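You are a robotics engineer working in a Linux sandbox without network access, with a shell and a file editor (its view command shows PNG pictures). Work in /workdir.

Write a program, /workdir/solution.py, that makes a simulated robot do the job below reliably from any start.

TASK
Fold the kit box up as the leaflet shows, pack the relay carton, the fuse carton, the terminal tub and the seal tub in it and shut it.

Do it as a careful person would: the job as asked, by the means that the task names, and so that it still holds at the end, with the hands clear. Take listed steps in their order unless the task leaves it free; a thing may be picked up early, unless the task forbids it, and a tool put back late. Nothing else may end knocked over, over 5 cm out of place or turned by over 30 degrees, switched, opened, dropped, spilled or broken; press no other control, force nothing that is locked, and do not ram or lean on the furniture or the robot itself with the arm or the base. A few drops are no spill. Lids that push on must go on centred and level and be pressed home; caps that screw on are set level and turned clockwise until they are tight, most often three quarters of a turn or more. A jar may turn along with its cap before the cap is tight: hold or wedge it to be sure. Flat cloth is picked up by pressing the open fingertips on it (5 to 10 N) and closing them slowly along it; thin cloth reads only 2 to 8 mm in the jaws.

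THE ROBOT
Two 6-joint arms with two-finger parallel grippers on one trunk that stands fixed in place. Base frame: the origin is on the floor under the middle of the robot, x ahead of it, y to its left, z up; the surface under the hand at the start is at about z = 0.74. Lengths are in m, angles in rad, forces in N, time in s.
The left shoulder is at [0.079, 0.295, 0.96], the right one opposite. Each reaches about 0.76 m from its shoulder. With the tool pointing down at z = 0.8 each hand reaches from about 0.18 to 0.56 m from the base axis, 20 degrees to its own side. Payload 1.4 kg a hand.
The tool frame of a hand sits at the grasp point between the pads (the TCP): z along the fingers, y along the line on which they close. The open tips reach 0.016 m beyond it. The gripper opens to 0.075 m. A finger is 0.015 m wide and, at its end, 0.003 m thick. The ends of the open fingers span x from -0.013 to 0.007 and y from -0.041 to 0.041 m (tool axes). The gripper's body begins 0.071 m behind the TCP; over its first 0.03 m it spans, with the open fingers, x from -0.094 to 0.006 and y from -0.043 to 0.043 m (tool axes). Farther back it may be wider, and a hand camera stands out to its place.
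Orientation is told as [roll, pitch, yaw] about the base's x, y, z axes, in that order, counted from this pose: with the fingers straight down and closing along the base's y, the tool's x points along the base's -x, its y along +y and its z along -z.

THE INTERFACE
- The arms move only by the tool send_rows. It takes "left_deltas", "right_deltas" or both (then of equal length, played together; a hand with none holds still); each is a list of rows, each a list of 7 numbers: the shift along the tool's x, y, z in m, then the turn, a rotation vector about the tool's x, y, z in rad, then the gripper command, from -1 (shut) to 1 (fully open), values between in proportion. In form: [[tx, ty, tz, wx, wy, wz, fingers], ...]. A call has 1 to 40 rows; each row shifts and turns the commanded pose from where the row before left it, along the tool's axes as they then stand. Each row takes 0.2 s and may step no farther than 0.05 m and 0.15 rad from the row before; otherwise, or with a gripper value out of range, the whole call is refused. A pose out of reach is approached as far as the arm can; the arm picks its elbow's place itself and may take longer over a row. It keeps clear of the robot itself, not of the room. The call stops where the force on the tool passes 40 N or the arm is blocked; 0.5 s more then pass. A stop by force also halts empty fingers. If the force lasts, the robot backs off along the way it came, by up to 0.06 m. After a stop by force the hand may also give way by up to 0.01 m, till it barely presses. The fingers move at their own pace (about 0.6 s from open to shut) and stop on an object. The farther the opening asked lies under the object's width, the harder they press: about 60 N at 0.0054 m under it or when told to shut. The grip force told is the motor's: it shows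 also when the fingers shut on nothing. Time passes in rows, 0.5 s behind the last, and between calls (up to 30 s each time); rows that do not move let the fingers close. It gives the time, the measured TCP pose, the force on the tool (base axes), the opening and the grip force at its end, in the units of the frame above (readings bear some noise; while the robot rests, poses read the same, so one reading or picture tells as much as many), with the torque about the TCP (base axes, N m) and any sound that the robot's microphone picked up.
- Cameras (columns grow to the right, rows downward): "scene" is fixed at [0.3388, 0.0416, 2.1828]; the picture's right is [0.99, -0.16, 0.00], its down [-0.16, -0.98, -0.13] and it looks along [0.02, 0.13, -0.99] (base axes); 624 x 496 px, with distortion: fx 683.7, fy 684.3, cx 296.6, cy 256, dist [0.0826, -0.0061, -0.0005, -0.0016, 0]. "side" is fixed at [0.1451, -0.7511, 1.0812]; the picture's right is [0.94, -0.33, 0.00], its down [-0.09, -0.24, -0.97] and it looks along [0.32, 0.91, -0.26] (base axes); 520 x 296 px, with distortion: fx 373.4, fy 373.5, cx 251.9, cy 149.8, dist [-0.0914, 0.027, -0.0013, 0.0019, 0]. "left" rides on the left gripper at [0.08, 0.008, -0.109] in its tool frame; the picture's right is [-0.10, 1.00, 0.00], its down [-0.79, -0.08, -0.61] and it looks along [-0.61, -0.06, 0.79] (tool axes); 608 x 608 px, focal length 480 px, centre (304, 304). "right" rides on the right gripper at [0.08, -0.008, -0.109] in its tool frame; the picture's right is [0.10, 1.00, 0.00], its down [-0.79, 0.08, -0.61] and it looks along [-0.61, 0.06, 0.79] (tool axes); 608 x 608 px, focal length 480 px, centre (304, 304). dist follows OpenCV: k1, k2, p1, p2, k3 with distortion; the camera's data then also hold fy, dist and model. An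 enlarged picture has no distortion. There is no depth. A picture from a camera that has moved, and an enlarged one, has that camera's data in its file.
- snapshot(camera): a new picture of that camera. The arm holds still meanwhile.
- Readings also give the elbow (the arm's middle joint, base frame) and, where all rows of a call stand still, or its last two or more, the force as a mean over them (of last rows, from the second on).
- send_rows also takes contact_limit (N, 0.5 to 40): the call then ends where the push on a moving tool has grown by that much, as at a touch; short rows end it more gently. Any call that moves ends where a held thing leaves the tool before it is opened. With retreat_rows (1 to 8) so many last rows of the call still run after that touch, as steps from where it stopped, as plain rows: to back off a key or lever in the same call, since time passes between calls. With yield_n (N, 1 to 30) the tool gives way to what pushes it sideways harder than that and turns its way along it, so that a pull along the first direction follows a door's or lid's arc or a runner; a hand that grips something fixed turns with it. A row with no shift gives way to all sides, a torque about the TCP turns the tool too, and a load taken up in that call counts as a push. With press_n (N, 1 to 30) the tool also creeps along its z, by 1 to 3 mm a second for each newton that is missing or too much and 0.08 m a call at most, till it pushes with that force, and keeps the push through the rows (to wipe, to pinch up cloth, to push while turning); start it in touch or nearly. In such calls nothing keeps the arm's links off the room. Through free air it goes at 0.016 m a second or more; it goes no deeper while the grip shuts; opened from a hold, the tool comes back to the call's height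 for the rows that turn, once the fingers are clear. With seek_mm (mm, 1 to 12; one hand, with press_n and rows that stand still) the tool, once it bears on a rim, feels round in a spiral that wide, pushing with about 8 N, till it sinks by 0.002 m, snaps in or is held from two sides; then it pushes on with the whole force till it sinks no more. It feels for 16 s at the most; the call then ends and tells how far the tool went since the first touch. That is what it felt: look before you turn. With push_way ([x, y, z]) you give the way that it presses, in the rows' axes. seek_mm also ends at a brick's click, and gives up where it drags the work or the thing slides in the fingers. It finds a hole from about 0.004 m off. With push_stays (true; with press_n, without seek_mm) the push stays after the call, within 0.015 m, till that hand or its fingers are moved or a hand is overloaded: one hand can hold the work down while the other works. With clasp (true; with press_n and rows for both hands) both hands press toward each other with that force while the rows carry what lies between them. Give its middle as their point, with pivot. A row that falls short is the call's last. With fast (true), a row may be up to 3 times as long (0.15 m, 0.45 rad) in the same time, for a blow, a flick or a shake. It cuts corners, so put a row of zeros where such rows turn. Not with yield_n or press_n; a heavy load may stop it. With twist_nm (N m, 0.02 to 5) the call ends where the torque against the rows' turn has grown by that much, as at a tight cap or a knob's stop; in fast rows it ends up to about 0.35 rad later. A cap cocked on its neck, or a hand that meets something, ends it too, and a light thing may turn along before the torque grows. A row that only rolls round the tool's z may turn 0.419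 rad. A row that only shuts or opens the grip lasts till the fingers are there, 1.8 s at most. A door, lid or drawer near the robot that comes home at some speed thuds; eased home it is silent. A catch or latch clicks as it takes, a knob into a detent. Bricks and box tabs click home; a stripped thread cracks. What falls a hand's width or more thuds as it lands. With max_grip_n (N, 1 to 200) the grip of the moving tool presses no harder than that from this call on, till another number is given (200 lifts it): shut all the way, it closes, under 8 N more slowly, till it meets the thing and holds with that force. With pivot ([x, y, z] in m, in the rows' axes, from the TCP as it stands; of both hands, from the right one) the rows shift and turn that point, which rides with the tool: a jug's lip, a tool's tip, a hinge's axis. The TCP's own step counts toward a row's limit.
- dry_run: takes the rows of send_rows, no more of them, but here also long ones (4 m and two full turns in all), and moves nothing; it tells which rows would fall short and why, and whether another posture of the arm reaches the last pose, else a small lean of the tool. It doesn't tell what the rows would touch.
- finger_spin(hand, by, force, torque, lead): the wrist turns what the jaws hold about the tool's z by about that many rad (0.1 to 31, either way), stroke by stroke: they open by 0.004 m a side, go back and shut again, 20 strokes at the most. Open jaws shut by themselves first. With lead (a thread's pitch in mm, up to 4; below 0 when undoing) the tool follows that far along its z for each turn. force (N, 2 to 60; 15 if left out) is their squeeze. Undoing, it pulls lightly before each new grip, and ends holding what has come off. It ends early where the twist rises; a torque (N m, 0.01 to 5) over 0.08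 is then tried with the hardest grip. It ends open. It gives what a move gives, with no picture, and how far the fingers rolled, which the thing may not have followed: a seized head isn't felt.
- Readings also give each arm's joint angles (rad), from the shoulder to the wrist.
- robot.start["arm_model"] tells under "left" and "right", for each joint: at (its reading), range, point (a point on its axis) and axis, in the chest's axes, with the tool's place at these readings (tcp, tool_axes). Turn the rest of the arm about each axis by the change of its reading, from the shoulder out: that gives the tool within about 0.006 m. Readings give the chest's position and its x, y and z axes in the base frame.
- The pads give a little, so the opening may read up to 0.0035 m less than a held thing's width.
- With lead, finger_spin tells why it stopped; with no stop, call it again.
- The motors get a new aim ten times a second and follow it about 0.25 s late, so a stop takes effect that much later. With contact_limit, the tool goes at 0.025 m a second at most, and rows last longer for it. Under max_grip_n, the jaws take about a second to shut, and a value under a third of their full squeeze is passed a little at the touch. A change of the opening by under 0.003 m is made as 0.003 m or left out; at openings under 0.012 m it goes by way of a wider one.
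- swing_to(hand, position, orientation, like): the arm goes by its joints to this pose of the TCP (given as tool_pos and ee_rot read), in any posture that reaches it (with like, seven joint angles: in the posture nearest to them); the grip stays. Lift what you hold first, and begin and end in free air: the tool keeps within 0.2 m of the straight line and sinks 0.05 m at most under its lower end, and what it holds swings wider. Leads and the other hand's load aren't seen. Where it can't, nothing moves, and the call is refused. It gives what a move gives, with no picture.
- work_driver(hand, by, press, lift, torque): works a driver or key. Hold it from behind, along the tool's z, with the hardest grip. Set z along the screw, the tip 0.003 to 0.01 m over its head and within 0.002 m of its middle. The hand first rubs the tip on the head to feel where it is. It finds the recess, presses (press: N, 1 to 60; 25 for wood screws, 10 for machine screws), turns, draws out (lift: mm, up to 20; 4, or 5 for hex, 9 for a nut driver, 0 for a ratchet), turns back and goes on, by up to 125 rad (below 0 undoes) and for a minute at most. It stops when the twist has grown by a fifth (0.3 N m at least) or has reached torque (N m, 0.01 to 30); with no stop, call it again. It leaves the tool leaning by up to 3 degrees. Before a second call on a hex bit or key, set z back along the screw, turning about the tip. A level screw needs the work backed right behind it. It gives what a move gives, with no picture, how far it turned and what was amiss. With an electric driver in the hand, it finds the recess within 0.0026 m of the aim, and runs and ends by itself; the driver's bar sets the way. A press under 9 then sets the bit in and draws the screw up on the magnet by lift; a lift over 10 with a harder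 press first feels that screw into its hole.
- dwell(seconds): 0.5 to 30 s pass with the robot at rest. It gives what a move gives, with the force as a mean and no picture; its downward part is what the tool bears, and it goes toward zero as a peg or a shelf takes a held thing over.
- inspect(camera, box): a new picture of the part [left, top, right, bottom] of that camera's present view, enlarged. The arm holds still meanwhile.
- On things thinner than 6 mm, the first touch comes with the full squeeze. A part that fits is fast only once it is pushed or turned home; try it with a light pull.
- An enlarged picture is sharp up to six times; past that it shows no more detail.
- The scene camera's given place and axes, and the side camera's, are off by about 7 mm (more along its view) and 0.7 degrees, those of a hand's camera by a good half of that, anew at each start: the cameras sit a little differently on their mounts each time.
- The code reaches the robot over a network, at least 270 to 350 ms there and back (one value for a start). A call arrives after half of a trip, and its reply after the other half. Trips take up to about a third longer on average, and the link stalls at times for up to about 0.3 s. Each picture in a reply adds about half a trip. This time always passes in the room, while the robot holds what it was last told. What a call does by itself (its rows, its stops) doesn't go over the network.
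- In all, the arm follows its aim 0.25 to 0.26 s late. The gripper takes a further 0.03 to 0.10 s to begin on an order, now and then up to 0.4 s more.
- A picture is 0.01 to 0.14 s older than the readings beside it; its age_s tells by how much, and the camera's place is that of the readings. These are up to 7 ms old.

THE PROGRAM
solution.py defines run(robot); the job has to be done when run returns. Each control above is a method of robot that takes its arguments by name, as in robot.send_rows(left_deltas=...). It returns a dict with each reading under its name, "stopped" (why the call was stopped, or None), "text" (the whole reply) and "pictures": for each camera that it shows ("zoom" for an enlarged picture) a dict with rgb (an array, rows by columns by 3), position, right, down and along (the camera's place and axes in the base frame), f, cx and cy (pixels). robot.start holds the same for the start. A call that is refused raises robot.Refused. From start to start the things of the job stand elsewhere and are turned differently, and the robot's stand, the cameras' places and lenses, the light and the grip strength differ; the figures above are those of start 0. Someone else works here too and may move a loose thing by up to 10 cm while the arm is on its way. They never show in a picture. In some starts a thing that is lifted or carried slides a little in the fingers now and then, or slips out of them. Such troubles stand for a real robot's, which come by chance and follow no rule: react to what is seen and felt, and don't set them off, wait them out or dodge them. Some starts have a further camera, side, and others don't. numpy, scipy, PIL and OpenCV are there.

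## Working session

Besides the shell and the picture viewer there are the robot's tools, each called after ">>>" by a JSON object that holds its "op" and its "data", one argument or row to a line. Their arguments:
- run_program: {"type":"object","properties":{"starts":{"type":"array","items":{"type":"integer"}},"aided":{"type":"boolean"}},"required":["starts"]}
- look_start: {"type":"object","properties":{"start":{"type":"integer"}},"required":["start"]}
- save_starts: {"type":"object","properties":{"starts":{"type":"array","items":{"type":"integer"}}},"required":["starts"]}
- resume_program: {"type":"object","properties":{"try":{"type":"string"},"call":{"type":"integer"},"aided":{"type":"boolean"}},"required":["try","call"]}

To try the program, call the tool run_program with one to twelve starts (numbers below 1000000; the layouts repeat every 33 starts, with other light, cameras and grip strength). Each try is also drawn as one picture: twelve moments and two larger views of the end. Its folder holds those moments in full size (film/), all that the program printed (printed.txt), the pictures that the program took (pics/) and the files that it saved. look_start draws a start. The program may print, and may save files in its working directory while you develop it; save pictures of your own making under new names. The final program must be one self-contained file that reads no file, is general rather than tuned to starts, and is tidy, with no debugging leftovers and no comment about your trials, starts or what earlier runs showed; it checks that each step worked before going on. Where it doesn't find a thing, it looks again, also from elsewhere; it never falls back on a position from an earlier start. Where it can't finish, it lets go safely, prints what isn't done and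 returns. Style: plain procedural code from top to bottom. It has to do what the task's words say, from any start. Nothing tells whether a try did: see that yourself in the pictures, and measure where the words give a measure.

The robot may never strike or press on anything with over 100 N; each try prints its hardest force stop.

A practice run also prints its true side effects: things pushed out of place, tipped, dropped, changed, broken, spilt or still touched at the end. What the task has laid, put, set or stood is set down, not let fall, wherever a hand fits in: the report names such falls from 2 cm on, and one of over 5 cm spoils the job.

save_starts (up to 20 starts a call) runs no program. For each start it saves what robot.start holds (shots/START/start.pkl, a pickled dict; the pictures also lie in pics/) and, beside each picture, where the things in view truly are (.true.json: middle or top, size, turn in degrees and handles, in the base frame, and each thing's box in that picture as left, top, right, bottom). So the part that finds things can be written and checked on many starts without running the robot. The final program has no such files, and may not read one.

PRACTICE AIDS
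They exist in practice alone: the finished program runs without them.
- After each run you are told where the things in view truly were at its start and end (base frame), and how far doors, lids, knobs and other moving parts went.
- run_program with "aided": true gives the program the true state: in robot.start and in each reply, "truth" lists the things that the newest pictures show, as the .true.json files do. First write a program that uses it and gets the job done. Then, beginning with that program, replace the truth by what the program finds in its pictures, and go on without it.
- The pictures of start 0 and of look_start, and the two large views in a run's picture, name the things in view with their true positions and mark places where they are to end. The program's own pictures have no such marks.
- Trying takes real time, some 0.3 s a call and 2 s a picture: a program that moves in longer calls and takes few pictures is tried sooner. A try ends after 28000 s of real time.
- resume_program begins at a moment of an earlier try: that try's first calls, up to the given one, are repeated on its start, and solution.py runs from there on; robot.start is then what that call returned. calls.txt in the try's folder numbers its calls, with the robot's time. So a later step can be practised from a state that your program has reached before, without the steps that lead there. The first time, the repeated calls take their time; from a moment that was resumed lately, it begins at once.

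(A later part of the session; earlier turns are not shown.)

```bash
cd /workdir; cat dev/items.py dev/dbg.py tools/build.py tools/seg.sh tools/lg.sh
```

```text
import core
from core import *
from steps import *

# ---------------------------------------------------------------- the things to pack

Item = collections.namedtuple('Item', 'size round hue spot')
Sighting = collections.namedtuple('Sighting', 'centre yaw size misfit')
ITEMS = {  # size (mm); hue as a range of bearings and a least distance from the bench's; place in the box (mm)
    'relay carton': Item((46, 34, 30), False, (90, 140, 0.33), (-40, 24)),
    'fuse carton': Item((55, 32, 20), False, (-90, -53, 0.6), (-38, -21)),
    'terminal tub': Item((40, 40, 26), True, (-165, -120, 0.42), (46, 22)),
    'seal tub': Item((36, 36, 22), True, (-53, -12, 0.85), (20, -21)),
}
BEARINGS = np.stack([cos(np.arange(0, 360, 10)), sin(np.arange(0, 360, 10))], 1)


def item_points(name, centre, yaw, size):
    """Points on the edges of a thing that lies with this length, width and height."""
    if ITEMS[name].round:
        points = np.array([(*b, z) for b in BEARINGS for z in (-1, 1)])
        points = points if size == ITEMS[name].size else points[:, [0, 2, 1]]
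    else:
        points = np.array([(x, y, z) for x in (-1, -0.5, 0, 0.5, 1) for y in (-1, 0, 1) for z in (-1, 1)])
    return points * size * MM / 2 @ rz(yaw).T + centre


def fit_item(name, picture, C, pixels, floor):
    """Fit a thing's outline, upright or toppled, to the hull of these pixels."""
    seen = (pixels @ BEARINGS.T).max(0) + 0.5
    middle = (pixels.max(0) + pixels.min(0)) / 2
    ray = C[:3, :3] @ np.r_[(middle - [picture['cx'], picture['cy']]) / picture['f'], 1]
    length, width, height = ITEMS[name].size
    best = Sighting(None, 0, None, np.inf)
    for size in dict.fromkeys([(length, width, height), (length, height, width), (width, height, length)]):
        z = floor + size[2] * MM / 2
        start = C[:3, 3] + ray * (z - C[2, 3]) / ray[2]
        scale = (start - C[:3, 3]) @ C[:3, 2] / picture['f'] / MM

        def miss(v):
            outline = project(picture, C, item_points(name, [v[0], v[1], z], v[2], size))
            return ((outline @ BEARINGS.T).max(0) - seen) * scale - 0.6
        for yaw in np.arange(0, 180, 45) * DEG if size[0] != size[1] else [0]:
            v = np.r_[start[:2], yaw]
            for soft in (8, 4, 2, 1, 1, 1):
                r = miss(v)
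                J = np.stack([(miss(v + d) - r) / d.sum() for d in np.diag([1e-4, 1e-4, 1e-2])], 1)
                weight = 1 / (1 + (np.maximum(r, 0) / max(soft, scale)) ** 2)
                v -= np.linalg.solve((J.T * weight) @ J + np.diag([1, 1, 50]), (J.T * weight) @ r)
            misfit = np.sqrt(np.mean(np.minimum(miss(v), 6) ** 2)) + (0 if size[2] == height else 1.2 + 0.5 * scale)
            if misfit < best.misfit:
                best = Sighting(np.r_[v[:2], z], v[2], size, misfit)
    return best


def sight_item(name, camera, picture, worst=3.0):
    """Where the picture shows a thing on the bench or in the box, or None."""
    _, red, blue, light = hues(camera, picture)
    C = camera_pose(camera, picture, S.x)
    low, high, least = ITEMS[name].hue
    bearing, strength = np.arctan2(blue + 0.18, red + 0.25) / DEG, np.hypot(blue + 0.18, red + 0.25)
    mask = ((bearing > low) & (bearing < high) & (strength > least) & (light > 0.08)).astype(np.uint8)
    pixel = picture['f'] * MM / (C[2, 3] - TABLE)
    if pixel > 1:
        mask = cv2.morphologyEx(mask, cv2.MORPH_OPEN, np.ones((3, 3)))
    ground = (bench_mask(red, blue, light) | card_mask(red, blue, light))
    count, labels = cv2.connectedComponents(cv2.dilate(mask, np.ones((int(12 * pixel) | 1,) * 2)))
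    areas = np.bincount(labels[mask > 0], minlength=count)
    best = None
    for k in np.argsort(-areas)[:5]:
        if areas[k] > 40 * pixel ** 2:
            pixels = cv2.convexHull(np.argwhere((labels == k) & (mask > 0))[:, ::-1].astype(np.int32))[:, 0]
            around = (pixels.max(0) + pixels.min(0)) / 2 + 0.9 * np.ptp(pixels, axis=0).max() * BEARINGS
            found = fit_item(name, picture, C, pixels.astype(float), TABLE + 0.001)
            if found.misfit < worst and sample(ground * 1.0, around).mean() > 0.3 and np.hypot(*found.centre[:2]) < 0.95:
                best, worst = found, found.misfit
    return best


def sightings(name):
    """Look for a thing where it was last seen, then all over the bench: from above, then with the hands' cameras."""
    def from_hand(point):
        hand = 'left' if point[1] > 0 else 'right'
        found = sight_item(name, hand, look_out(hand, np.array(point)))
        withdraw(hand)
        return found
    side = -np.sign(ITEMS[name].spot[0])
    if name in S.items:
        yield sight_item(name, 'scene', take_close(S.items[name].centre, 0.15))
        yield from_hand(S.items[name].centre)
    for y in (0.3, 0, -0.3):
        yield sight_item(name, 'scene', take_close((0.43, side * y, TABLE), 0.3))
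    for x, y in ((0.28, 0.34), (0.42, 0.44), (0.44, 0.18), (0.28, 0.12)):
        yield from_hand((x, side * y, TABLE))
        yield from_hand((x, -side * y, TABLE))


def find_item(name):
    found = next(filter(None, sightings(name)), None)
    core.report(name, found)  #dev
    if not found:
        raise Unfinished('the %s is nowhere to be seen' % name)
    S.items[name] = found
    return found


def obstacles(but):
    """Points on the box and on the other things."""
    rim = rim_in_room(panel_frames(box_pose(), S.x[FOLDS]))
    things = [item_points(name, *seen[:3]) for name, seen in S.items.items() if name != but]
    return cKDTree(np.vstack([rim[rim[:, 2] > TABLE + 0.008], *things, [9, 0, 0]]))


Grasp = collections.namedtuple('Grasp', 'hand turn tilt roll')


def on_item(grasp, centre, yaw, width, height=0.0):
    """The jaws about a thing that lies here; the hand is turned from its length, then leant along and across the pads."""
    R = attitude(yaw / DEG + grasp.turn) @ ry(-grasp.tilt * DEG) @ rx(grasp.roll * DEG)
    tcp = np.r_[centre[:2], TABLE + 0.02 + height - 0.016 * (1 - cos(grasp.tilt))]
    return Step(frame(R, tcp + 0.016 * R[:, 2]), width)


def awkwardness(grasp, centre, yaw, width, near):
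    """A cost for the arm's limits and for what the hand would come close to."""
    low, high = (on_item(grasp, centre, yaw, width, h).pose for h in (0, 0.06))
    room = min(joint_room(grasp.hand, low), joint_room(grasp.hand, high))
    if room < 0.08:
        return np.inf
    points = hand_points(low, width)
    gap = min(near.query(points, distance_upper_bound=0.02)[0].min(), room_gap(points) - 0.015, 0.02)
    return 200 * max(0.35 - room, 0) + 0.2 * ((0.02 - gap) / MM) ** 2 if gap > -0.005 else np.inf


def choose_grasp(name, hands, most_tilt):
    centre, yaw, size, _ = S.items[name]
    near, best = obstacles(name), (np.inf, None)
    turns = range(0, 360, 30) if size[0] == size[1] else (0, 180)
    options = [(abs(tilt) + 3 * abs(roll) + 25 * hands.index(hand), Grasp(hand, turn, tilt, roll))
               for hand in hands for turn in turns for tilt in range(-40, 41, 8) for roll in (0, -8, 8, -16, 16)
               if -most_tilt / 2 <= tilt <= most_tilt]
    for cost, grasp in sorted(options):
        if cost < best[0]:
            best = min(best, (cost + awkwardness(grasp, centre, yaw, size[1] + 24, near), grasp), key=lambda b: b[0])
    return best[1]


def holding(hand, size):
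    return abs(S.now[hand + '_gripper_width'] / MM - size[1]) < 6


def pick(name, grasp):
    """Take a thing up gently. Gives whether the hand has it."""
    hand = grasp.hand
    centre, yaw, size, _ = S.items[name]
    travel(hand, on_item(grasp, centre, yaw, 75, 0.06))
    found = sight_item(name, hand, take(hand))
    core.report(name, found)  #dev
    if not found or np.linalg.norm(found.centre - centre) > 0.025 or found.size != size:
        return False
    centre, yaw = found.centre, yaw + wrap(2 * (found.yaw - yaw)) / 2 * (size[0] != size[1])
    S.items[name] = found._replace(yaw=yaw)
    if min(joint_room(hand, on_item(grasp, centre, yaw, 0, h).pose) for h in (0, 0.04)) < -0.1:
        return False
    follow({hand: [on_item(grasp, centre, yaw, size[1] + 24, h) for h in (0.04, 0)]}, 0.06)
    settle([hand], 0.002, 2)
    set_grip(hand, 0, max_grip_n=8)
    wait(0.5)
    follow({hand: [on_item(grasp, centre, yaw, 0, 0.02)]}, 0.06)
    return holding(hand, size)


def put(name, grasp, centre, yaw, floor):
    """Set the held thing down and draw the hand up from it."""
    hand, size = grasp.hand, S.items[name].size
    follow({hand: [on_item(grasp, centre, yaw, 0, floor + h) for h in (0.012, 0)]}, 0.04, rest=2)
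    wide = S.now[hand + '_gripper_width'] / MM + 9
    set_grip(hand, wide, max_grip_n=200)
    follow({hand: [on_item(grasp, centre, yaw, wide, 0.07)]}, 0.06)
    S.items[name] = Sighting(np.r_[centre[:2], TABLE + floor + size[2] * MM / 2], yaw, size, 0)


def own_hand(name):
    return 'left' if ITEMS[name].spot[0] < 0 else 'right'


def in_the_way(points, places):
    """Whether a thing at these points would meet the box or the hands that work on it at any of these places."""
    x, y = np.array([apply(inv(B), points)[..., :2].T / MM for B in places]).swapaxes(0, 1)
    return ((abs(x) < 225) & (y > -225) & (y < 335) | (abs(x - 200) < 100) & (abs(y - 200) < 95)).any(0)


def parking_spot(name, grasp, places, spots):
    """The nearest of these spots that is within easy reach and out of the way, with the turn of the thing there."""
    hand, (centre, _, size, _), near = grasp.hand, S.items[name], obstacles(name)
    spots = spots[(spots[:, 0] > S.edge + 0.05) & (stand_gaps(spots) > 0.08)]
    spots = spots[~in_the_way(spots + [0, SIGN[hand] * 0.015, 0], places) & (near.query(spots)[0] > 0.06)]
    spread = np.linalg.norm(spots - SHOULDER[hand] * [1, 1, 0] - TABLE * UP, axis=1)
    for spot in spots[np.argsort(abs(spread - 0.35) + 0.4 * np.linalg.norm(spots - centre, axis=1))][:60]:
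        turned = np.arctan2(*(SHOULDER[hand] - spot)[1::-1]) - grasp.turn * DEG
        if awkwardness(grasp, spot, turned, size[1] + 9, near) < 30:
            return spot, turned
    return None


def set_aside(name, places):
    """Set a thing on a free spot of the bench, within easy reach and clear of these places of the box."""
    grasp = choose_grasp(name, [own_hand(name), OTHER[own_hand(name)]], 40)
    if not grasp:
        raise Unfinished('the %s is out of reach' % name)
    hand, (centre, yaw, size, _), near = grasp.hand, S.items[name], obstacles(name)
    level = grasp._replace(roll=0)
    parking = parking_spot(name, level, places, free_spots('scene', take('scene')))
    for y in (0.38, 0.5):
        parking = parking or parking_spot(name, level, places, free_spots(hand, look_out(hand, [0.4, -SIGN[hand] * y, TABLE])))
    if not parking:
        raise Unfinished('there is no room for the %s' % name)
    spot, turned = parking
    core.trace('aside %s %s to %s' % (name, grasp, spot))  #dev
    if pick(name, grasp):
        crowded = near.query(np.linspace(centre, spot, 30))[0].min() < 0.045
        height = 0.045 if crowded else 0.02
        travel(hand, on_item(grasp, *S.items[name][:2], 0, height), on_item(level, spot, turned, 0, height), speed=0.12)
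        if holding(hand, size):
            put(name, level, spot, turned, 0)
    set_grip(hand, 60, max_grip_n=200) if S.width[hand] == 0 else None
    withdraw(hand)


def make_room(places):
    """Set aside the things that are in the way at these places of the box."""
    withdraw(*HANDS)
    for _ in range(12):
        blocking = [name for name in ITEMS if in_the_way(find_item(name).centre, places)]
        if not blocking:
            return
        set_aside(min(blocking, key=lambda n: np.linalg.norm(S.items[n].centre - SHOULDER[own_hand(n)])), places)
    raise Unfinished('the bench could not be cleared')


def packed(name):
    x, y, _ = apply(inv(box_place()), S.items[name].centre) / MM
    return abs(x) < 70 and abs(y) < 48


def pack(name):
    hand = own_hand(name)
    grasp = choose_grasp(name, [hand], 16)
    core.trace(str(grasp))  #dev
    if not grasp:
        return set_aside(name, [box_place()])
    size = S.items[name].size
    if pick(name, grasp):
        level = grasp._replace(roll=0)
        yaw = S.x[5] + ((180 if hand == 'left' else 0) - grasp.turn) * DEG
        beside, spot = (at(*p, 0, np.eye(3))[:3, 3] for p in ((SIGN[hand] * 150, 0), ITEMS[name].spot))
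        travel(hand, on_item(grasp, *S.items[name][:2], 0, 0.045), on_item(level, beside, yaw, 0, 0.045),
               on_item(level, beside, yaw, 0, 0.055), on_item(level, spot, yaw, 0, 0.055), speed=0.12)
        if holding(hand, size) and look(hand):
            put(name, level, at(*ITEMS[name].spot, 0, np.eye(3))[:3, 3], yaw, CARD)
        elif holding(hand, size):
            follow({hand: [on_item(level, beside, yaw, 0, 0.055)]})
            put(name, level, beside, yaw, 0)
    set_grip(hand, 60, max_grip_n=200) if S.width[hand] == 0 else None
    withdraw(hand)
"""development wrapper: logging, overlays, checkpoints"""
import pickle,os,time,json,sys
import core
from core import *
np.set_printoptions(precision=1,suppress=True,linewidth=190)
TRUE={'rside':'right side','lside':'left side','rfe':'right front ear','lfe':'left front ear','rbe':'right back ear','lbe':'left back ear','front':'front wall','top':'wall top','inner':'inner wall','back':'back wall','lid':'lid','rwing':'right lid wing','lwing':'left lid wing','flap':'lid flap'}
D=types.SimpleNamespace(strict=False,n=0,truth={},seen={},f=None,t0=time.time())
def log(*a):
    if D.f is None: D.f=open('log.txt','a')
    print('[%d]'%D.n,*a,file=D.f); D.f.flush()
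class Wrap:
    def __init__(s,r): s.r=r; s.start=r.start; s.Refused=r.Refused; s.see(r.start)
    def see(s,r):
        D.seen={t['name']:t for t in r.get('truth',[])} or D.seen; D.truth.update(D.seen)
    def __getattr__(s,k):
        def f(**kw):
            D.n+=1
            r=getattr(s.r,k)(**kw); s.see(r)
            if r.get('stopped'): log('STOPPED',r['stopped'])
            ex=[l for l in r['text'].split('\n') if not l.startswith(('clock','stops so far','stopped in row','left_','right_','chest','left joints','right joints'))]
            if ex and k not in('inspect','snapshot','dry_run'): log('TEXT',str(ex)[:220])
            if k=='send_rows' and 'out of reach' in r['text'] and D.strict: raise SystemExit('short')
            return r
        return f
def tang(): return {n:D.seen['kit box '+m]['now'] for n,m in TRUE.items() if 'kit box '+m in D.seen}
def tbox():
    b=D.truth.get('kit box'); return (b['centre'],b['yaw'],b['tilt']) if b else None
def inbox(h): return inv(at(0,0,0,np.eye(3)))@tip(h)
def show(tag='',hands=HANDS):
    log(tag,*['%s %s F%s'%(h[0],inbox(h)[:3,3]*1000,np.array(S.now[h+'_wrist_force'])) for h in hands],' '.join('%s=%.0f'%kv for kv in tang().items() if abs(kv[1])>=1),tbox())
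def overlay(camera,p,x=None,k=1,edges=True):
    x=S.x if x is None else x
    im=p['rgb'][:,:,::-1].copy(); C=camera_pose(camera,p,x); F=panel_frames(box_pose(x),x[FOLDS])
    if k!=1: im=cv2.resize(im,None,fx=k,fy=k,interpolation=cv2.INTER_CUBIC)
    for i,o in enumerate(OUTLINES):
        P=apply(F[i],np.c_[o,np.zeros(len(o))])
        if ((P-C[:3,3])@C[:3,2]).min()>0.01: cv2.polylines(im,[np.round(((project(p,C,P)+0.5)*k-0.5)*16).astype(np.int32)],True,(0,255,255),1,cv2.LINE_AA,4)
    if edges:
        for u in card_edges(camera,p,C)[0]: im[int((u[1]+.5)*k),int((u[0]+.5)*k)]=(255,0,255)
    for h in HANDS:
        for s in(-1,1):
            u=project(p,C,apply(tip(h),[0.0055,s*(S.now[h+'_gripper_width']/2+.001),0])); cv2.circle(im,tuple(int(v) for v in np.clip((u+.5)*k,-999,9999)),2,(0,0,255),-1)
    return im
def state(): return {k:v for k,v in vars(S).items() if k!='robot'}
core.checkpoint=lambda n:save(n)
_absorb=core.absorb; _look=core.look; _take=core.take; _close=core.take_close
def keep(f):
    def g(*a): D.pic=f(*a); D.before=pickle.dumps({k:v for k,v in state().items() if k not in('scene','now','spots')}); return D.pic
    return g
core.take=take=keep(_take); core.take_close=take_close=keep(_close)
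def look_(camera,*a):
    os.makedirs('ov',exist_ok=True); t0={h:inbox(h)[:3,3] for h in HANDS}; t=time.process_time(); S.last_fit=(0,0,0)
    ok=_look(camera,*a); ta=tang(); p=D.pic; t=time.process_time()-t
    st=pickle.loads(D.before); st['now']={k:v for k,v in S.now.items() if k!='pictures'}
    pickle.dump((camera,p,a,{},st,dict(D.seen)),open('ov/%03d.pkl'%D.n,'wb'))
    log('look',camera,ok,'fit %.2f n%d r%.0f'%S.last_fit,'c%.0f'%contradiction(S.x,*evidence(camera,p)),*[(inbox(h)[:3,3]-t0[h])*1000 for h in HANDS if h==camera],'box',S.x[:2]*1000,'%.1f'%(S.x[5]/DEG),tboxs()," ".join('%s=%.0f/%s'%(n,fold(n),'%.0f'%ta[n] if n in ta else '?') for n in NAMES[1:] if abs(fold(n))>1.5 or abs(ta.get(n,0))>1.5))
    cv2.imwrite('ov/%03d.jpg'%D.n,overlay(camera,p)); return ok
core.look=look=look_
_note=core.note
def note_(r):
    _note(r)
    if 'left_tool_pos' in r:
        with open('lag.pkl','ab') as f: pickle.dump((D.n,dict(S.aim),dict(S.q),{k:v for k,v in r.items() if k.startswith(('left_','right_','clock'))}),f)
core.note=note=note_
def save(name):
    pickle.dump((D.n,state(),D.truth),open('ck_%s.pkl'%name,'wb')); log('CHECKPOINT',name,'call',D.n,'clock',S.now['clock'],'real %.0f'%(time.time()-D.t0))
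def load(robot,path):
    D.n,st,D.truth=pickle.load(open(path,'rb')); S.adrift=set(HANDS); vars(S).update(st); S.robot=Wrap(robot)
    if 'grip' in st and 'width' not in st:
        S.width={h:(g+1)*37.5 for h,g in S.grip.items()}; S.goal={h:Step(M,S.width[h],st.get('push',{}).get(h,np.zeros(3))) for h,M in S.goal.items()}
def use_truth(doubt=1.0):
    for n,a in tang().items(): expect(n,a,doubt)
def lean_of(h):
    z=-inbox(h)[:3,2]; return np.array([np.arctan2(z[0],z[2]),np.arctan2(z[1],z[2])])/DEG
def status(hands=HANDS):
    B=inv(at(0,0,0,np.eye(3)))
    return ' '.join('%s%s e%s F%s w%.0f'%(h[0].upper(),inbox(h)[:3,3]*1000,(inbox(h)[:3,3]-(B@S.goal[h].pose)[:3,3])*1000 if h in S.goal else '',(rz(S.x[5]).T@np.array(S.now[h+'_wrist_force'])).round().astype(int),S.now[h+'_gripper_width']*1000) for h in hands)+' | '+' '.join('%s=%.0f'%kv for kv in tang().items() if abs(kv[1])>=1)+' '+tboxs()
def tboxs():
    b=tbox(); return '(%.0f %.0f %.0f y%.0f t%.0f)'%(*(np.array(b[0])*1000),b[1],b[2]) if b else ''
_follow=core.follow
def follow_(paths,*a,**kw):
    r=_follow(paths,*a,**kw); log(sys._getframe(1).f_code.co_name,status(paths)); return r
core.follow=follow=follow_
def peek(tag=''):
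    p=take_close(apply(box_pose(),[0,0.03,0.03]),0.2); cv2.imwrite('peek%03d.jpg'%D.n,p['rgb'][:,:,::-1]); log('peek',tag,status([]))

core.trace=lambda tag: log(tag,status([]),'t%.0f real %.0f'%(S.now['clock'],time.time()-D.t0))
def stepwise(mod,snap=None):
    """run every step of a follow as its own call, for finer logs"""
    def f(paths,*a,**kw):
        n=max(map(len,paths.values())); name=sys._getframe(1).f_code.co_name
        for k in range(n):
            r=_follow({h:[p[min(k,len(p)-1)]] for h,p in paths.items()},*a,**kw); log(name,k,status(paths))
        if snap: cv2.imwrite('side%03d.jpg'%D.n,take(snap)['rgb'][:,:,::-1])
        return r
    mod.follow=f
def report(name,f):
    t=D.truth.get(name)
    log('ITEM',name,None if f is None else '%s y%.0f %s m%.1f'%(f.centre*1000,f.yaw/DEG,f.size,f.misfit),'true',t and (t['centre'],t['yaw'],t['tilt']))
core.report=report

_settle=core.settle
def settle_(hands,*a,**kw):
    r=_settle(hands,*a,**kw); log('settle',status(hands)); return r
core.settle=settle=settle_
# build.py out: the single file from the parts in dev/
import re,sys
parts=[]
for k,n in enumerate(['core','steps','items','moves','main']):
    L=[l for l in open('/workdir/dev/%s.py'%n).read().split('\n') if not l.endswith('#dev') and not (k and re.match(r'(import core|from \w+ import \*)',l))]
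    parts.append('\n'.join(L).replace('core.tip','tip').strip('\n'))
s='\n\n\n'.join(parts)+'\n'
assert 'core.' not in s, [l for l in s.split('\n') if 'core.' in l]
open(sys.argv[1],'w').write(s); compile(s,'s','exec'); print(len(s.split('\n')),'lines')
#!/bin/bash
# seg.sh run 'from' 'to' width dropfolds grepv
for d in /workdir/runs/$1*; do echo $d; awk "/$2/{f=1} f; /$3/{f=0}" $d/log.txt | grep -Ev "${6:-zzzz}" | sed -E "s/  */ /g; s/\[ /[/g; s/ \]/]/g; s/\.( |\])/\1/g; s/([0-9])\.[0-9]([] ])/\1\2/g; s/\b(${5:-zzz})=[-0-9~\/?]+ ?//g" | cut -c1-${4:-200}; done
#!/bin/bash
# lg.sh runprefix width dropfolds grep-v
for d in /workdir/runs/$1*; do echo $d; grep -Ev "${4:-zzzz}" $d/log.txt | sed -E "s/  */ /g; s/\[ /[/g; s/ \]/]/g; s/\.( |\])/\1/g; s/\b(${3:-zzz})=[-0-9~\/?]+ ?//g" | cut -c1-${2:-200}; done
```

```bash
cd /workdir; for s in 1 3 4 5 7 9 11 13 15 16; do echo "== $s"; grep -E "BEGIN|LOST|UNFIN|CRASH|STOP|carry " runs/070_start$s/log.txt | cut -c1-110 | sed -e 's/BEGIN //' | awk '{printf "%s; ", $0} END {print ""}' | cut -c1-1200; done; nproc
```

```text
== 1
[105] carry 3 of 3 {'left': ((-129.3, 45), 180), 'right': ((129.3, 45), 0)} {'left': (np.int64(3), 0), 'right'; [146] raising the right wall  |  (381 -122 742 y-101 t0) t274 real 295; [165] raising the left wall  | rside=84 rfe=-2 rbe=-2 (381 -121 742 y-100 t0) t337 real 384; [172] STOPPED stopped in row 4 (left hand): the arm was blocked (hand on something outside); the commanded pos; [172] LOST  | rside=84 lside=1 rfe=-2 rbe=-2 (381 -121 742 y-100 t0) t352 real 405; [185] raising the left wall  | rside=84 lside=1 rfe=-2 rbe=-2 (381 -122 742 y-100 t0) t370 real 428; [192] STOPPED stopped in row 4 (left hand): the arm was blocked (hand on something outside); the commanded pos; [192] LOST  | rside=84 rfe=-2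 rbe=-2 (381 -122 742 y-100 t0) t385 real 449; [205] raising the left wall  | rside=84 rfe=-2 rbe=-2 (381 -122 742 y-100 t0) t404 real 471; [212] STOPPED stopped in row 4 (left hand): the arm was blocked (hand on something outside); the commanded pos; [212] LOST  | rside=84 rfe=-2 rbe=-1 (381 -123 742 y-100 t0) t418 real 492; [225] UNFINISHED raising the left wall did not work; 
== 3
[101] carry 4 of 4 {'left': ((-129.3, 45), 180), 'right': ((129.3, 45), 0)} {'left': (np.int64(4), 0), 'right'; [139] raising the right wall  |  (439 -31 742 y-91 t0) t248 real 281; [160] raising the left wall  | rside=85 rfe=-8 rbe=-8 (439 -30 742 y-91 t0) t313 real 376; [181] turning the left ears in  | rside=85 lside=87 rfe=-8 lfe=-12 rbe=-8 lbe=-12 (439 -31 742 y-91 t0) ; [204] turning the right ears in  | rside=85 lside=85 rfe=-8 lfe=87 rbe=-8 lbe=89 (439 -31 742 y-91 t0) t; [227] rolling the front wall  | rside=85 lside=85 rfe=85 lfe=87 rbe=89 lbe=89 (439 -31 742 y-91 t0) t532; [227] raising the front wall  | rside=85 lside=85 rfe=85 lfe=87 rbe=89 lbe=89 (439 -31 742 y-91 t0) t532; [261] STOPPED stopped in row 3 (left hand): the held thing left the tool; the commanded pose is now the measur; [263] STOPPED stopped in row 2 (left hand): the held thing left the tool; the commanded pose is now the measur; [299] raising the lid  | rside=89 lside=89 rfe=90 lfe=90 rbe=89 lbe=89 front=89 top=80 inner=99 (441 -35; [320] folding the wings and the flap  | rside=89 lside=92 rfe=90 lfe=90 rbe=89 lbe=89 top=80 inner=99 rw; [363] STOPPED stopped in row 8 (right hand): the held thing left th
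== 4
[90] carry 4 of 4 {'left': ((-129.3, 45), 180), 'right': ((129.3, 45), 0)} {'left': (np.int64(4), 14), 'right'; [126] raising the right wall  |  (375 -123 742 y-103 t0) t240 real 265; [145] raising the left wall  | rside=85 rfe=-8 rbe=-8 (375 -123 742 y-103 t0) t304 real 357; [166] turning the left ears in  | rside=85 lside=86 rfe=-8 lfe=-9 rbe=-8 lbe=-9 (375 -123 742 y-103 t0) ; [189] turning the right ears in  | rside=85 lside=84 rfe=-8 lfe=86 rbe=-8 lbe=89 (375 -123 742 y-103 t0); [212] rolling the front wall  | rside=85 lside=84 rfe=86 lfe=86 rbe=90 lbe=89 (375 -123 742 y-103 t0) t5; [212] moving the box  | rside=85 lside=84 rfe=86 lfe=86 rbe=90 lbe=89 (375 -123 742 y-103 t0) t526 real ; [226] raising the front wall  | rside=86 lside=84 rfe=86 lfe=85 rbe=90 lbe=88 (429 -117 742 y-95 t0) t54; [261] STOPPED stopped in row 2 (left hand): the held thing left the tool; the commanded pose is now the measur; [263] STOPPED stopped in row 2 (left hand): the held thing left the tool; the commanded pose is now the measur; [284] raising the lid  | rside=89 lside=89 rfe=90 lfe=90 rbe=90 lbe=88 front=89 top=81 inner=98 (431 -12; [305] moving the box  | rside=89 lside=92 rfe=90 lfe=90 rbe=90 
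== 5
[74] carry 9 of 9 {'left': ((-129.3, -25), 180), 'right': ((129.3, 50), 0)} {'left': (np.int64(9), 14), 'right; [96] carry 8 of 8 {'left': ((-129.3, 45), 180), 'right': ((129.3, 45), 0)} {'left': (np.int64(8), 28), 'right'; [133] raising the right wall  |  (397 -79 742 y-99 t0) t246 real 288; [153] raising the left wall  | rside=86 rfe=-12 rbe=-12 (397 -79 742 y-99 t0) t310 real 381; [174] turning the left ears in  | rside=86 lside=87 rfe=-12 lfe=-12 rbe=-12 lbe=-12 (397 -80 742 y-99 t0; [197] turning the right ears in  | rside=86 lside=85 rfe=-12 lfe=88 rbe=-12 lbe=90 (397 -80 742 y-99 t0); [220] rolling the front wall  | rside=87 lside=85 rfe=82 lfe=88 rbe=88 lbe=90 (397 -80 742 y-99 t0) t529; [220] moving the box  | rside=87 lside=85 rfe=82 lfe=88 rbe=88 lbe=90 (397 -80 742 y-99 t0) t529 real 71; [234] raising the front wall  | rside=87 lside=85 rfe=82 lfe=87 rbe=88 lbe=90 (437 -115 742 y-95 t0) t55; [268] STOPPED stopped in row 3 (left hand): the held thing left the tool; the commanded pose is now the measur; [271] STOPPED stopped in row 3 (left hand): the held thing left the tool; the commanded pose is now the measur; [297] raising the lid  | rside=89 lside=89 rfe=90 lfe=90 rb
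== 7
[104] carry 2 of 29 {'left': ((129.3, 50), 0), 'right': ((-129.3, -25), 180)} {'left': (np.int64(2), 28), 'rig; [124] UNFINISHED the blank could not be brought within reach; 
== 9
[88] carry 12 of 17 {'left': ((0, -156.2), -90), 'right': ((0, 267.3), 90)} {'left': (np.int64(13), 0), 'right; [106] carry 6 of 6 {'left': ((-129.3, 45), 180), 'right': ((129.3, 45), 0)} {'left': (np.int64(6), 14), 'right; [144] raising the right wall  | rbe=1 lbe=1 (395 -85 742 y-100 t0) t268 real 308; [164] raising the left wall  | rside=87 rfe=-13 rbe=-13 lbe=1 (395 -84 742 y-100 t0) t331 real 403; [186] turning the left ears in  | rside=87 lside=85 rfe=-13 lfe=-5 rbe=-13 lbe=-5 (395 -84 742 y-100 t0); [209] turning the right ears in  | rside=87 lside=84 rfe=-13 lfe=88 rbe=-13 lbe=88 (396 -84 742 y-100 t0; [232] rolling the front wall  | rside=86 lside=84 rfe=84 lfe=88 rbe=88 lbe=88 (396 -84 742 y-100 t0) t55; [232] moving the box  | rside=86 lside=84 rfe=84 lfe=88 rbe=88 lbe=88 (396 -84 742 y-100 t0) t551 real 7; [246] raising the front wall  | rside=88 lside=84 rfe=84 lfe=88 rbe=88 lbe=88 (442 -107 742 y-95 t0) t57; [280] STOPPED stopped in row 3 (left hand): the held thing left the tool; the commanded pose is now the measur; [282] STOPPED stopped in row 2 (left hand): the held thing left the tool; the commanded pose is now the measur; [305] raising the lid  | rside=89 lside=
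== 11
[103] carry 4 of 4 {'left': ((-129.3, 45), 180), 'right': ((129.3, 45), 0)} {'left': (np.int64(4), 14), 'right; [141] raising the right wall  |  (396 -70 742 y-100 t0) t250 real 278; [160] raising the left wall  | rside=86 rfe=-12 rbe=-12 (397 -69 742 y-100 t0) t312 real 373; [181] turning the left ears in  | rside=86 lside=86 rfe=-12 lfe=-11 rbe=-12 lbe=-11 (397 -70 742 y-100 t; [204] turning the right ears in  | rside=86 lside=84 rfe=-12 lfe=87 rbe=-12 lbe=89 (397 -70 742 y-100 t0; [227] rolling the front wall  | rside=85 lside=84 rfe=85 lfe=87 rbe=89 lbe=89 (397 -70 742 y-100 t0) t52; [227] moving the box  | rside=85 lside=84 rfe=85 lfe=87 rbe=89 lbe=89 (397 -70 742 y-100 t0) t528 real 7; [241] raising the front wall  | rside=87 lside=84 rfe=85 lfe=87 rbe=89 lbe=89 (432 -99 742 y-95 t0) t547; [275] STOPPED stopped in row 2 (left hand): the held thing left the tool; the commanded pose is now the measur; [277] STOPPED stopped in row 2 (left hand): the held thing left the tool; the commanded pose is now the measur; [301] raising the lid  | rside=89 lside=89 rfe=90 lfe=90 rbe=88 lbe=89 front=89 top=80 inner=99 (434 -10; [322] moving the box  | rside=89 lside=92 rfe=90 lfe=90 rbe=89 
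== 13
[110] carry 12 of 24 {'left': ((50, 267.3), 90), 'right': ((-48, -159.2), -90)} {'left': (np.int64(12), 28), '; [130] carry 13 of 13 {'left': ((-129.3, 45), 180), 'right': ((129.3, 45), 0)} {'left': (np.int64(13), 14), 'ri; [151] carry 12 of 12 {'left': ((-129.3, 45), 180), 'right': ((129.3, 45), 0)} {'left': (np.int64(12), 14), 'ri; [189] carry 12 of 12 {'left': ((-129.3, 45), 180), 'right': ((129.3, 45), 0)} {'left': (np.int64(12), 14), 'ri; [210] carry 11 of 11 {'left': ((-129.3, 45), 180), 'right': ((129.3, 45), 0)} {'left': (np.int64(11), 14), 'ri; [247] raising the right wall  | rbe=1 lbe=1 (434 -48 742 y-93 t0) t473 real 555; [267] raising the left wall  | rside=86 rfe=-10 rbe=-10 lbe=1 (435 -47 742 y-93 t0) t536 real 649; [288] turning the left ears in  | rside=86 lside=87 rfe=-10 lfe=-12 rbe=-10 lbe=-12 (435 -48 742 y-93 t0; [311] turning the right ears in  | rside=86 lside=84 rfe=-10 lfe=89 rbe=-10 lbe=90 (435 -48 742 y-93 t0); [334] rolling the front wall  | rside=83 lside=84 rfe=85 lfe=89 rbe=90 lbe=90 (435 -48 742 y-93 t0) t757; [334] raising the front wall  | rside=83 lside=84 rfe=85 lfe=89 rbe=90 lbe=90 (435 -48 742 y-93 t0) t757; [369] STOPPED stopped in row 2 (left
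== 15
[83] carry 4 of 4 {'left': ((-129.3, 45), 180), 'right': ((129.3, 45), 0)} {'left': (np.int64(4), 14), 'right'; [119] raising the right wall  |  (382 -115 742 y-102 t0) t201 real 229; [138] raising the left wall  | rside=86 rfe=-10 rbe=-10 (382 -114 742 y-101 t0) t262 real 320; [159] turning the left ears in  | rside=86 lside=86 rfe=-10 lfe=-9 rbe=-10 lbe=-9 (382 -115 742 y-102 t0; [182] turning the right ears in  | rside=86 lside=86 rfe=-10 lfe=82 rbe=-10 lbe=87 (383 -114 742 y-102 t; [205] rolling the front wall  | rside=86 lside=86 rfe=87 lfe=82 rbe=87 lbe=87 (383 -114 742 y-102 t0) t4; [205] moving the box  | rside=86 lside=86 rfe=87 lfe=82 rbe=87 lbe=87 (383 -114 742 y-102 t0) t476 real ; [219] raising the front wall  | rside=86 lside=86 rfe=87 lfe=82 rbe=87 lbe=87 (434 -97 742 y-95 t0) t496; [253] STOPPED stopped in row 3 (left hand): the held thing left the tool; the commanded pose is now the measur; [255] STOPPED stopped in row 3 (left hand): the held thing left the tool; the commanded pose is now the measur; [280] raising the lid  | rside=89 lside=89 rfe=90 lfe=90 rbe=87 lbe=87 front=89 top=80 inner=99 (435 -10; [301] moving the box  | rside=89 lside=92 rfe=90 lfe=90 rbe=8
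== 16
[86] carry 4 of 4 {'left': ((-129.3, 45), 180), 'right': ((129.3, 45), 0)} {'left': (np.int64(4), 14), 'right'; [105] carry 4 of 4 {'left': ((-129.3, 45), 180), 'right': ((129.3, 45), 0)} {'left': (np.int64(4), 14), 'right; [143] raising the right wall  |  (420 -53 742 y-97 t0) t256 real 285; [163] raising the left wall  | rside=87 rfe=-13 rbe=-13 (420 -53 742 y-96 t0) t319 real 379; [183] turning the left ears in  | rside=87 lside=86 rfe=-13 lfe=-9 rbe=-13 lbe=-9 (420 -54 742 y-97 t0) ; [206] turning the right ears in  | rside=87 lside=86 rfe=-13 lfe=84 rbe=-13 lbe=87 (420 -53 742 y-97 t0); [229] rolling the front wall  | rside=86 lside=86 rfe=85 lfe=84 rbe=86 lbe=87 (420 -54 742 y-97 t0) t537; [229] moving the box  | rside=86 lside=86 rfe=85 lfe=84 rbe=86 lbe=87 (420 -54 742 y-97 t0) t537 real 70; [243] raising the front wall  | rside=88 lside=86 rfe=85 lfe=84 rbe=86 lbe=87 (451 -78 742 y-94 t0) t557; [278] STOPPED stopped in row 2 (left hand): the held thing left the tool; the commanded pose is now the measur; [280] STOPPED stopped in row 2 (left hand): the held thing left the tool; the commanded pose is now the measur; [319] raising the lid  | rside=89 lside=89 rfe=90 lfe=90 rb
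2
```

```bash
cd /workdir; tools/seg.sh 070_start1/ 'BEGIN raising the right' 'LOST' 230 zzz 'TEXT' | head -40; grep -m3 "STOPPED" runs/070_start1/log.txt; echo; tools/seg.sh 070_start4 'BEGIN raising the left' 'push_side' 200 zzz 'TEXT' | head -20
```

```text
/workdir/runs/070_start1/calls.txt
/workdir/runs/070_start1/ck_look_round.pkl
/workdir/runs/070_start1/ck_make_ready.pkl
/workdir/runs/070_start1/film
/workdir/runs/070_start1/film.png
/workdir/runs/070_start1/lag.pkl
/workdir/runs/070_start1/log.txt
/workdir/runs/070_start1/ov
/workdir/runs/070_start1/pics
/workdir/runs/070_start1/printed.txt
/workdir/runs/070_start1/solution.py
[172] STOPPED stopped in row 4 (left hand): the arm was blocked (hand on something outside); the commanded pose is now the measured one
[192] STOPPED stopped in row 4 (left hand): the arm was blocked (hand on something outside); the commanded pose is now the measured one
[212] STOPPED stopped in row 4 (left hand): the arm was blocked (hand on something outside); the commanded pose is now the measured one

/workdir/runs/070_start4
[145] BEGIN raising the left wall | rside=85 rfe=-8 rbe=-8 (375 -123 742 y-103 t0) t304 real 357
[146] hold_floor R[35 -0 15] e[1 -0 -2] F[0 0 2] w0 | rside=85 rfe=-8 rbe=-8 (375 -123 742 y-103 t0)
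[147] look right True fit 0.90 n596 r5 c0 [0 -0 -0] box [378 -127] -103 (375 -123 742 y-103 t0) rside=85/85 rfe=-9/-8 rbe=-8/-8
[148] hold_floor R[37 -1 2] e[3 -1 -0] F[1 -1 26] w0 | rside=85 rfe=-8 rbe=-8 (375 -123 741 y-103 t0)
[149] prise_side L[-120 0 11] e[-1 0 0] F[-1 0 2] w36 | rside=85 rfe=-8 rbe=-8 (375 -123 741 y-103 t0)
[150] look left True fit 0.91 n349 r6 c0 [0 -0 -0] box [378 -127] -103 (375 -123 741 y-103 t0) rside=85/85 rfe=-9/-8 rbe=-8/-8
[151] prise_side L[-104 -0 3] e[6 -0 2] F[-17 -7 5] w38 | rside=85 rfe=-8 rbe=-8 (375 -123 741 y-103 t0)
[152] prise_side L[-104 -0 8] e[7 -0 -8] F[-13 1 -4] w38 | rside=85 lside=6 rfe=-8 rbe=-8 (375 -123 741 y-103 t0)
[153] prise_side L[-103 0 11] e[7 0 -8] F[-11 4 -3] w37 | rside=85 lside=10 rfe=-8 rbe=-8 (375 -123 741 y-103 t0)
[154] prise_side L[-103 0 13] e[7 0 -9] F[-13 0 -4] w37 | rside=85 lside=12 rfe=-8 rbe=-8 (375 -123 741 y-103 t0)
[155] prise_side L[-103 0 15] e[7 0 -10] F[-13 0 -3] w37 | rside=85 lside=15 rfe=-8 rbe=-8 (375 -123 741 y-103 t0)
[156] prise_side L[-101 0 22] e[10 0 -6] F[-13 0 -3] w37 | rside=85 lside=24 rfe=-8 rbe=-8 (375 -123 741 y-103 t0)
[157] prise_side L[-121 -1 9] e[2 -1 -1] F[0 0 1] w36 | rside=85 lside=8 rfe=-8 rbe=-8 (375 -123 741 y-103 t0)
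[158] push_side L[-107 2 10] e[5 2 2] F[-9 -4 5] w37 | rside=85 lside=8 rfe=-8 rbe=-8 (375 -123 741 y-103 t0)awk: fatal: cannot open file `/workdir/runs/070_start1/calls.txt/log.txt' for reading: Not a directory
awk: fatal: cannot open file `/workdir/runs/070_start1/ck_look_round.pkl/log.txt' for reading: Not a directory
awk: fatal: cannot open file `/workdir/runs/070_start1/ck_make_ready.pkl/log.txt' for reading: Not a directory
awk: fatal: cannot open file `/workdir/runs/070_start1/film/log.txt' for reading: No such file or directory
awk: fatal: cannot open file `/workdir/runs/070_start1/film.png/log.txt' for reading: Not a directory
awk: fatal: cannot open file `/workdir/runs/070_start1/lag.pkl/log.txt' for reading: Not a directory
awk: fatal: cannot open file `/workdir/runs/070_start1/log.txt/log.txt' for reading: Not a directory
awk: fatal: cannot open file `/workdir/runs/070_start1/ov/log.txt' for reading: No such file or directory
awk: fatal: cannot open file `/workdir/runs/070_start1/pics/log.txt' for reading: No such file or directory
awk: fatal: cannot open file `/workdir/runs/070_start1/printed.txt/log.txt' for reading: Not a directory
awk: fatal: cannot open file `/workdir/runs/070_start1/solution.py/log.txt' for reading: Not a directory
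```

```bash
cd /workdir; for s in 3 4 5 9 11 13 15 16; do echo "== $s $(grep -E "BEGIN|LOST" runs/070_start$s/log.txt | sed -E 's/ +\|.*//; s/BEGIN //; s/raising the /R-/; s/turning the /T-/; s/ wall//; s/ ears in//' | tr '\n' ' ')"; grep STOPPED runs/070_start$s/log.txt | grep -v "left the tool" | cut -c1-120; grep "look.*False" runs/070_start$s/log.txt | cut -c1-150;  done; tools/seg.sh 070_start7 'carry 2 of' 'UNFIN' 200 zzz 'TEXT' | head -40
```

```text
== 3 [139] R-right [160] R-left [181] T-left [204] T-right [227] rolling the front [227] R-front [299] R-lid [320] folding the wings and the flap [532] shutting the lid 
== 4 [126] R-right [145] R-left [166] T-left [189] T-right [212] rolling the front [212] moving the box [226] R-front [284] R-lid [305] moving the box [319] folding the wings and the flap [460] shutting the lid 
== 5 [133] R-right [153] R-left [174] T-left [197] T-right [220] rolling the front [220] moving the box [234] R-front [297] R-lid [318] moving the box [332] folding the wings and the flap [479] shutting the lid 
[89] look scene False fit 0.18 n481 r40 c27030 box [395.7 -84.3] -98.9 (491 -99 742 y-101 t0) 
== 9 [144] R-right [164] R-left [186] T-left [209] T-right [232] rolling the front [232] moving the box [246] R-front [305] R-lid [326] moving the box [340] folding the wings and the flap [482] shutting the lid 
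== 11 [141] R-right [160] R-left [181] T-left [204] T-right [227] rolling the front [227] moving the box [241] R-front [301] R-lid [322] moving the box [336] folding the wings and the flap [485] shutting the lid 
== 13 [247] R-right [267] R-left [288] T-left [311] T-right [334] rolling the front [334] R-front [395] R-lid [416] folding the wings and the flap [559] shutting the lid 
[144] look scene False fit 0.06 n657 r40 c55068 box [435.6 -35.7] -93.4 (422 -130 742 y-32 t0) 
[165] look scene False fit 0.04 n661 r40 c59957 box [435.6 -35.7] -93.4 (370 -97 742 y-34 t0) 
[203] look scene False fit 0.04 n652 r40 c61340 box [435.6 -35.7] -93.4 (366 -90 742 y-36 t0) 
== 15 [119] R-right [138] R-left [159] T-left [182] T-right [205] rolling the front [205] moving the box [219] R-front [280] R-lid [301] moving the box [315] folding the wings and the flap [461] shutting the lid 
== 16 [143] R-right [163] R-left [183] T-left [206] T-right [229] rolling the front [229] moving the box [243] R-front [319] R-lid [340] moving the box [354] folding the wings and the flap [500] shutting the lid 
/workdir/runs/070_start7
[104] carry 2 of 29 {'left': ((129.3, 50), 0), 'right': ((-129.3, -25), 180)} {'left': (np.int64(2), 28), 'right': (np.int64(10), 0)} | (510 34 741 y63 t0) t179 real 207
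[105] travel L[119 52 36] e[-1 1 1] F[0 -1 2] w36 | (510 34 741 y63 t0)
[106] look left True fit 0.88 n325 r6 c0 [-1 0 -0] box [503 37] 63 (510 34 741 y63 t0) 
[107] travel R[-118 -22 34] e[3 2 1] F[0 -1 1] w36 | (510 34 741 y63 t0)
[108] look right True fit 0.96 n299 r6 c0 [0 -0 0] box [503 37] 63 (510 34 741 y63 t0) 
[109] carry_blank L[118 56 6] e[-0 6 1] F[-1 3 9] w36 R[-121 -22 2] e[-2 3 -0] F[-2 1 5] w36 | (510 34 741 y63 t0)
[110] carry_blank L[111 55 7] e[-0 4 2] F[7 1 4] w37 R[-105 -21 3] e[5 3 0] F[-9 3 4] w37 | (511 38 742 y64 t0)
[111] carry_blank L[109 54 10] e[-2 3 -4] F[7 2 -2] w37 R[-108 -18 6] e[3 6 -5] F[-6 -3 -3] w37 | (510 36 744 y63 t0)
[112] carry_blank L[110 52 15] e[-1 1 -0] F[5 8 1] w37 R[-104 -23 10] e[6 1 -1] F[-1 -5 -2] w37 | (513 27 748 y58 t1)
[114] settle L[107 51 15] e[-4 0 0] F[2 5 1] w37 R[-109 -27 15] e[2 -2 3] F[1 -3 -1] w37 | (514 24 751 y59 t2)
[115] carry_blank L[116 51 9] e[-5 1 1] F[-2 5 1] w36 R[-117 -28 3] e[4 -3 -1] F[5 -2 -2] w36 | (512 23 742 y58 t0)
[116] carry_blank L[122 50 49] e[-1 0 -1] F[-1 -1 -2] w36 R[-123 -24 44] e[-0 0 -3] F[0 1 -1] w36 | (512 23 742 y58 t0)
[117] travel L[74 403 181] e[-2 -1 1] F[1 -2 2] w75 | (512 23 742 y58 t0)
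[118] travel R[-448 72 182] e[-0 -1 2] F[3 -1 1] w75 | (512 23 742 y58 t0)
[119] look scene True fit 0.92 n659 r20 c15 box [505 26] 58 (512 23 742 y58 t0) 
[120] ITEM relay carton [372 468 756] y29 (46, 34, 30) m0 true ([0.381, 0.467, 0.755], 29.0, 0)
[121] ITEM fuse carton [317 520 751] y43 (55, 32, 20) m0 true ([0.325, 0.52, 0.75], 42.0, 0)
[122] ITEM terminal tub [373 -455 754] y-0 (40, 40, 26) m0 true ([0.378, -0.461, 0.753], -96.0, 0)
[123] ITEM seal tub [389 -384 752] y2 (36, 36, 22) m0 true ([0.395, -0.39, 0.751], 116.0, 0)
[124] look scene True fit 0.91 n659 r18 c0 box [505 25] 58 (512 23 742 y58 t0) 
[124] UNFINISHED the blank could not be brought within reach
```

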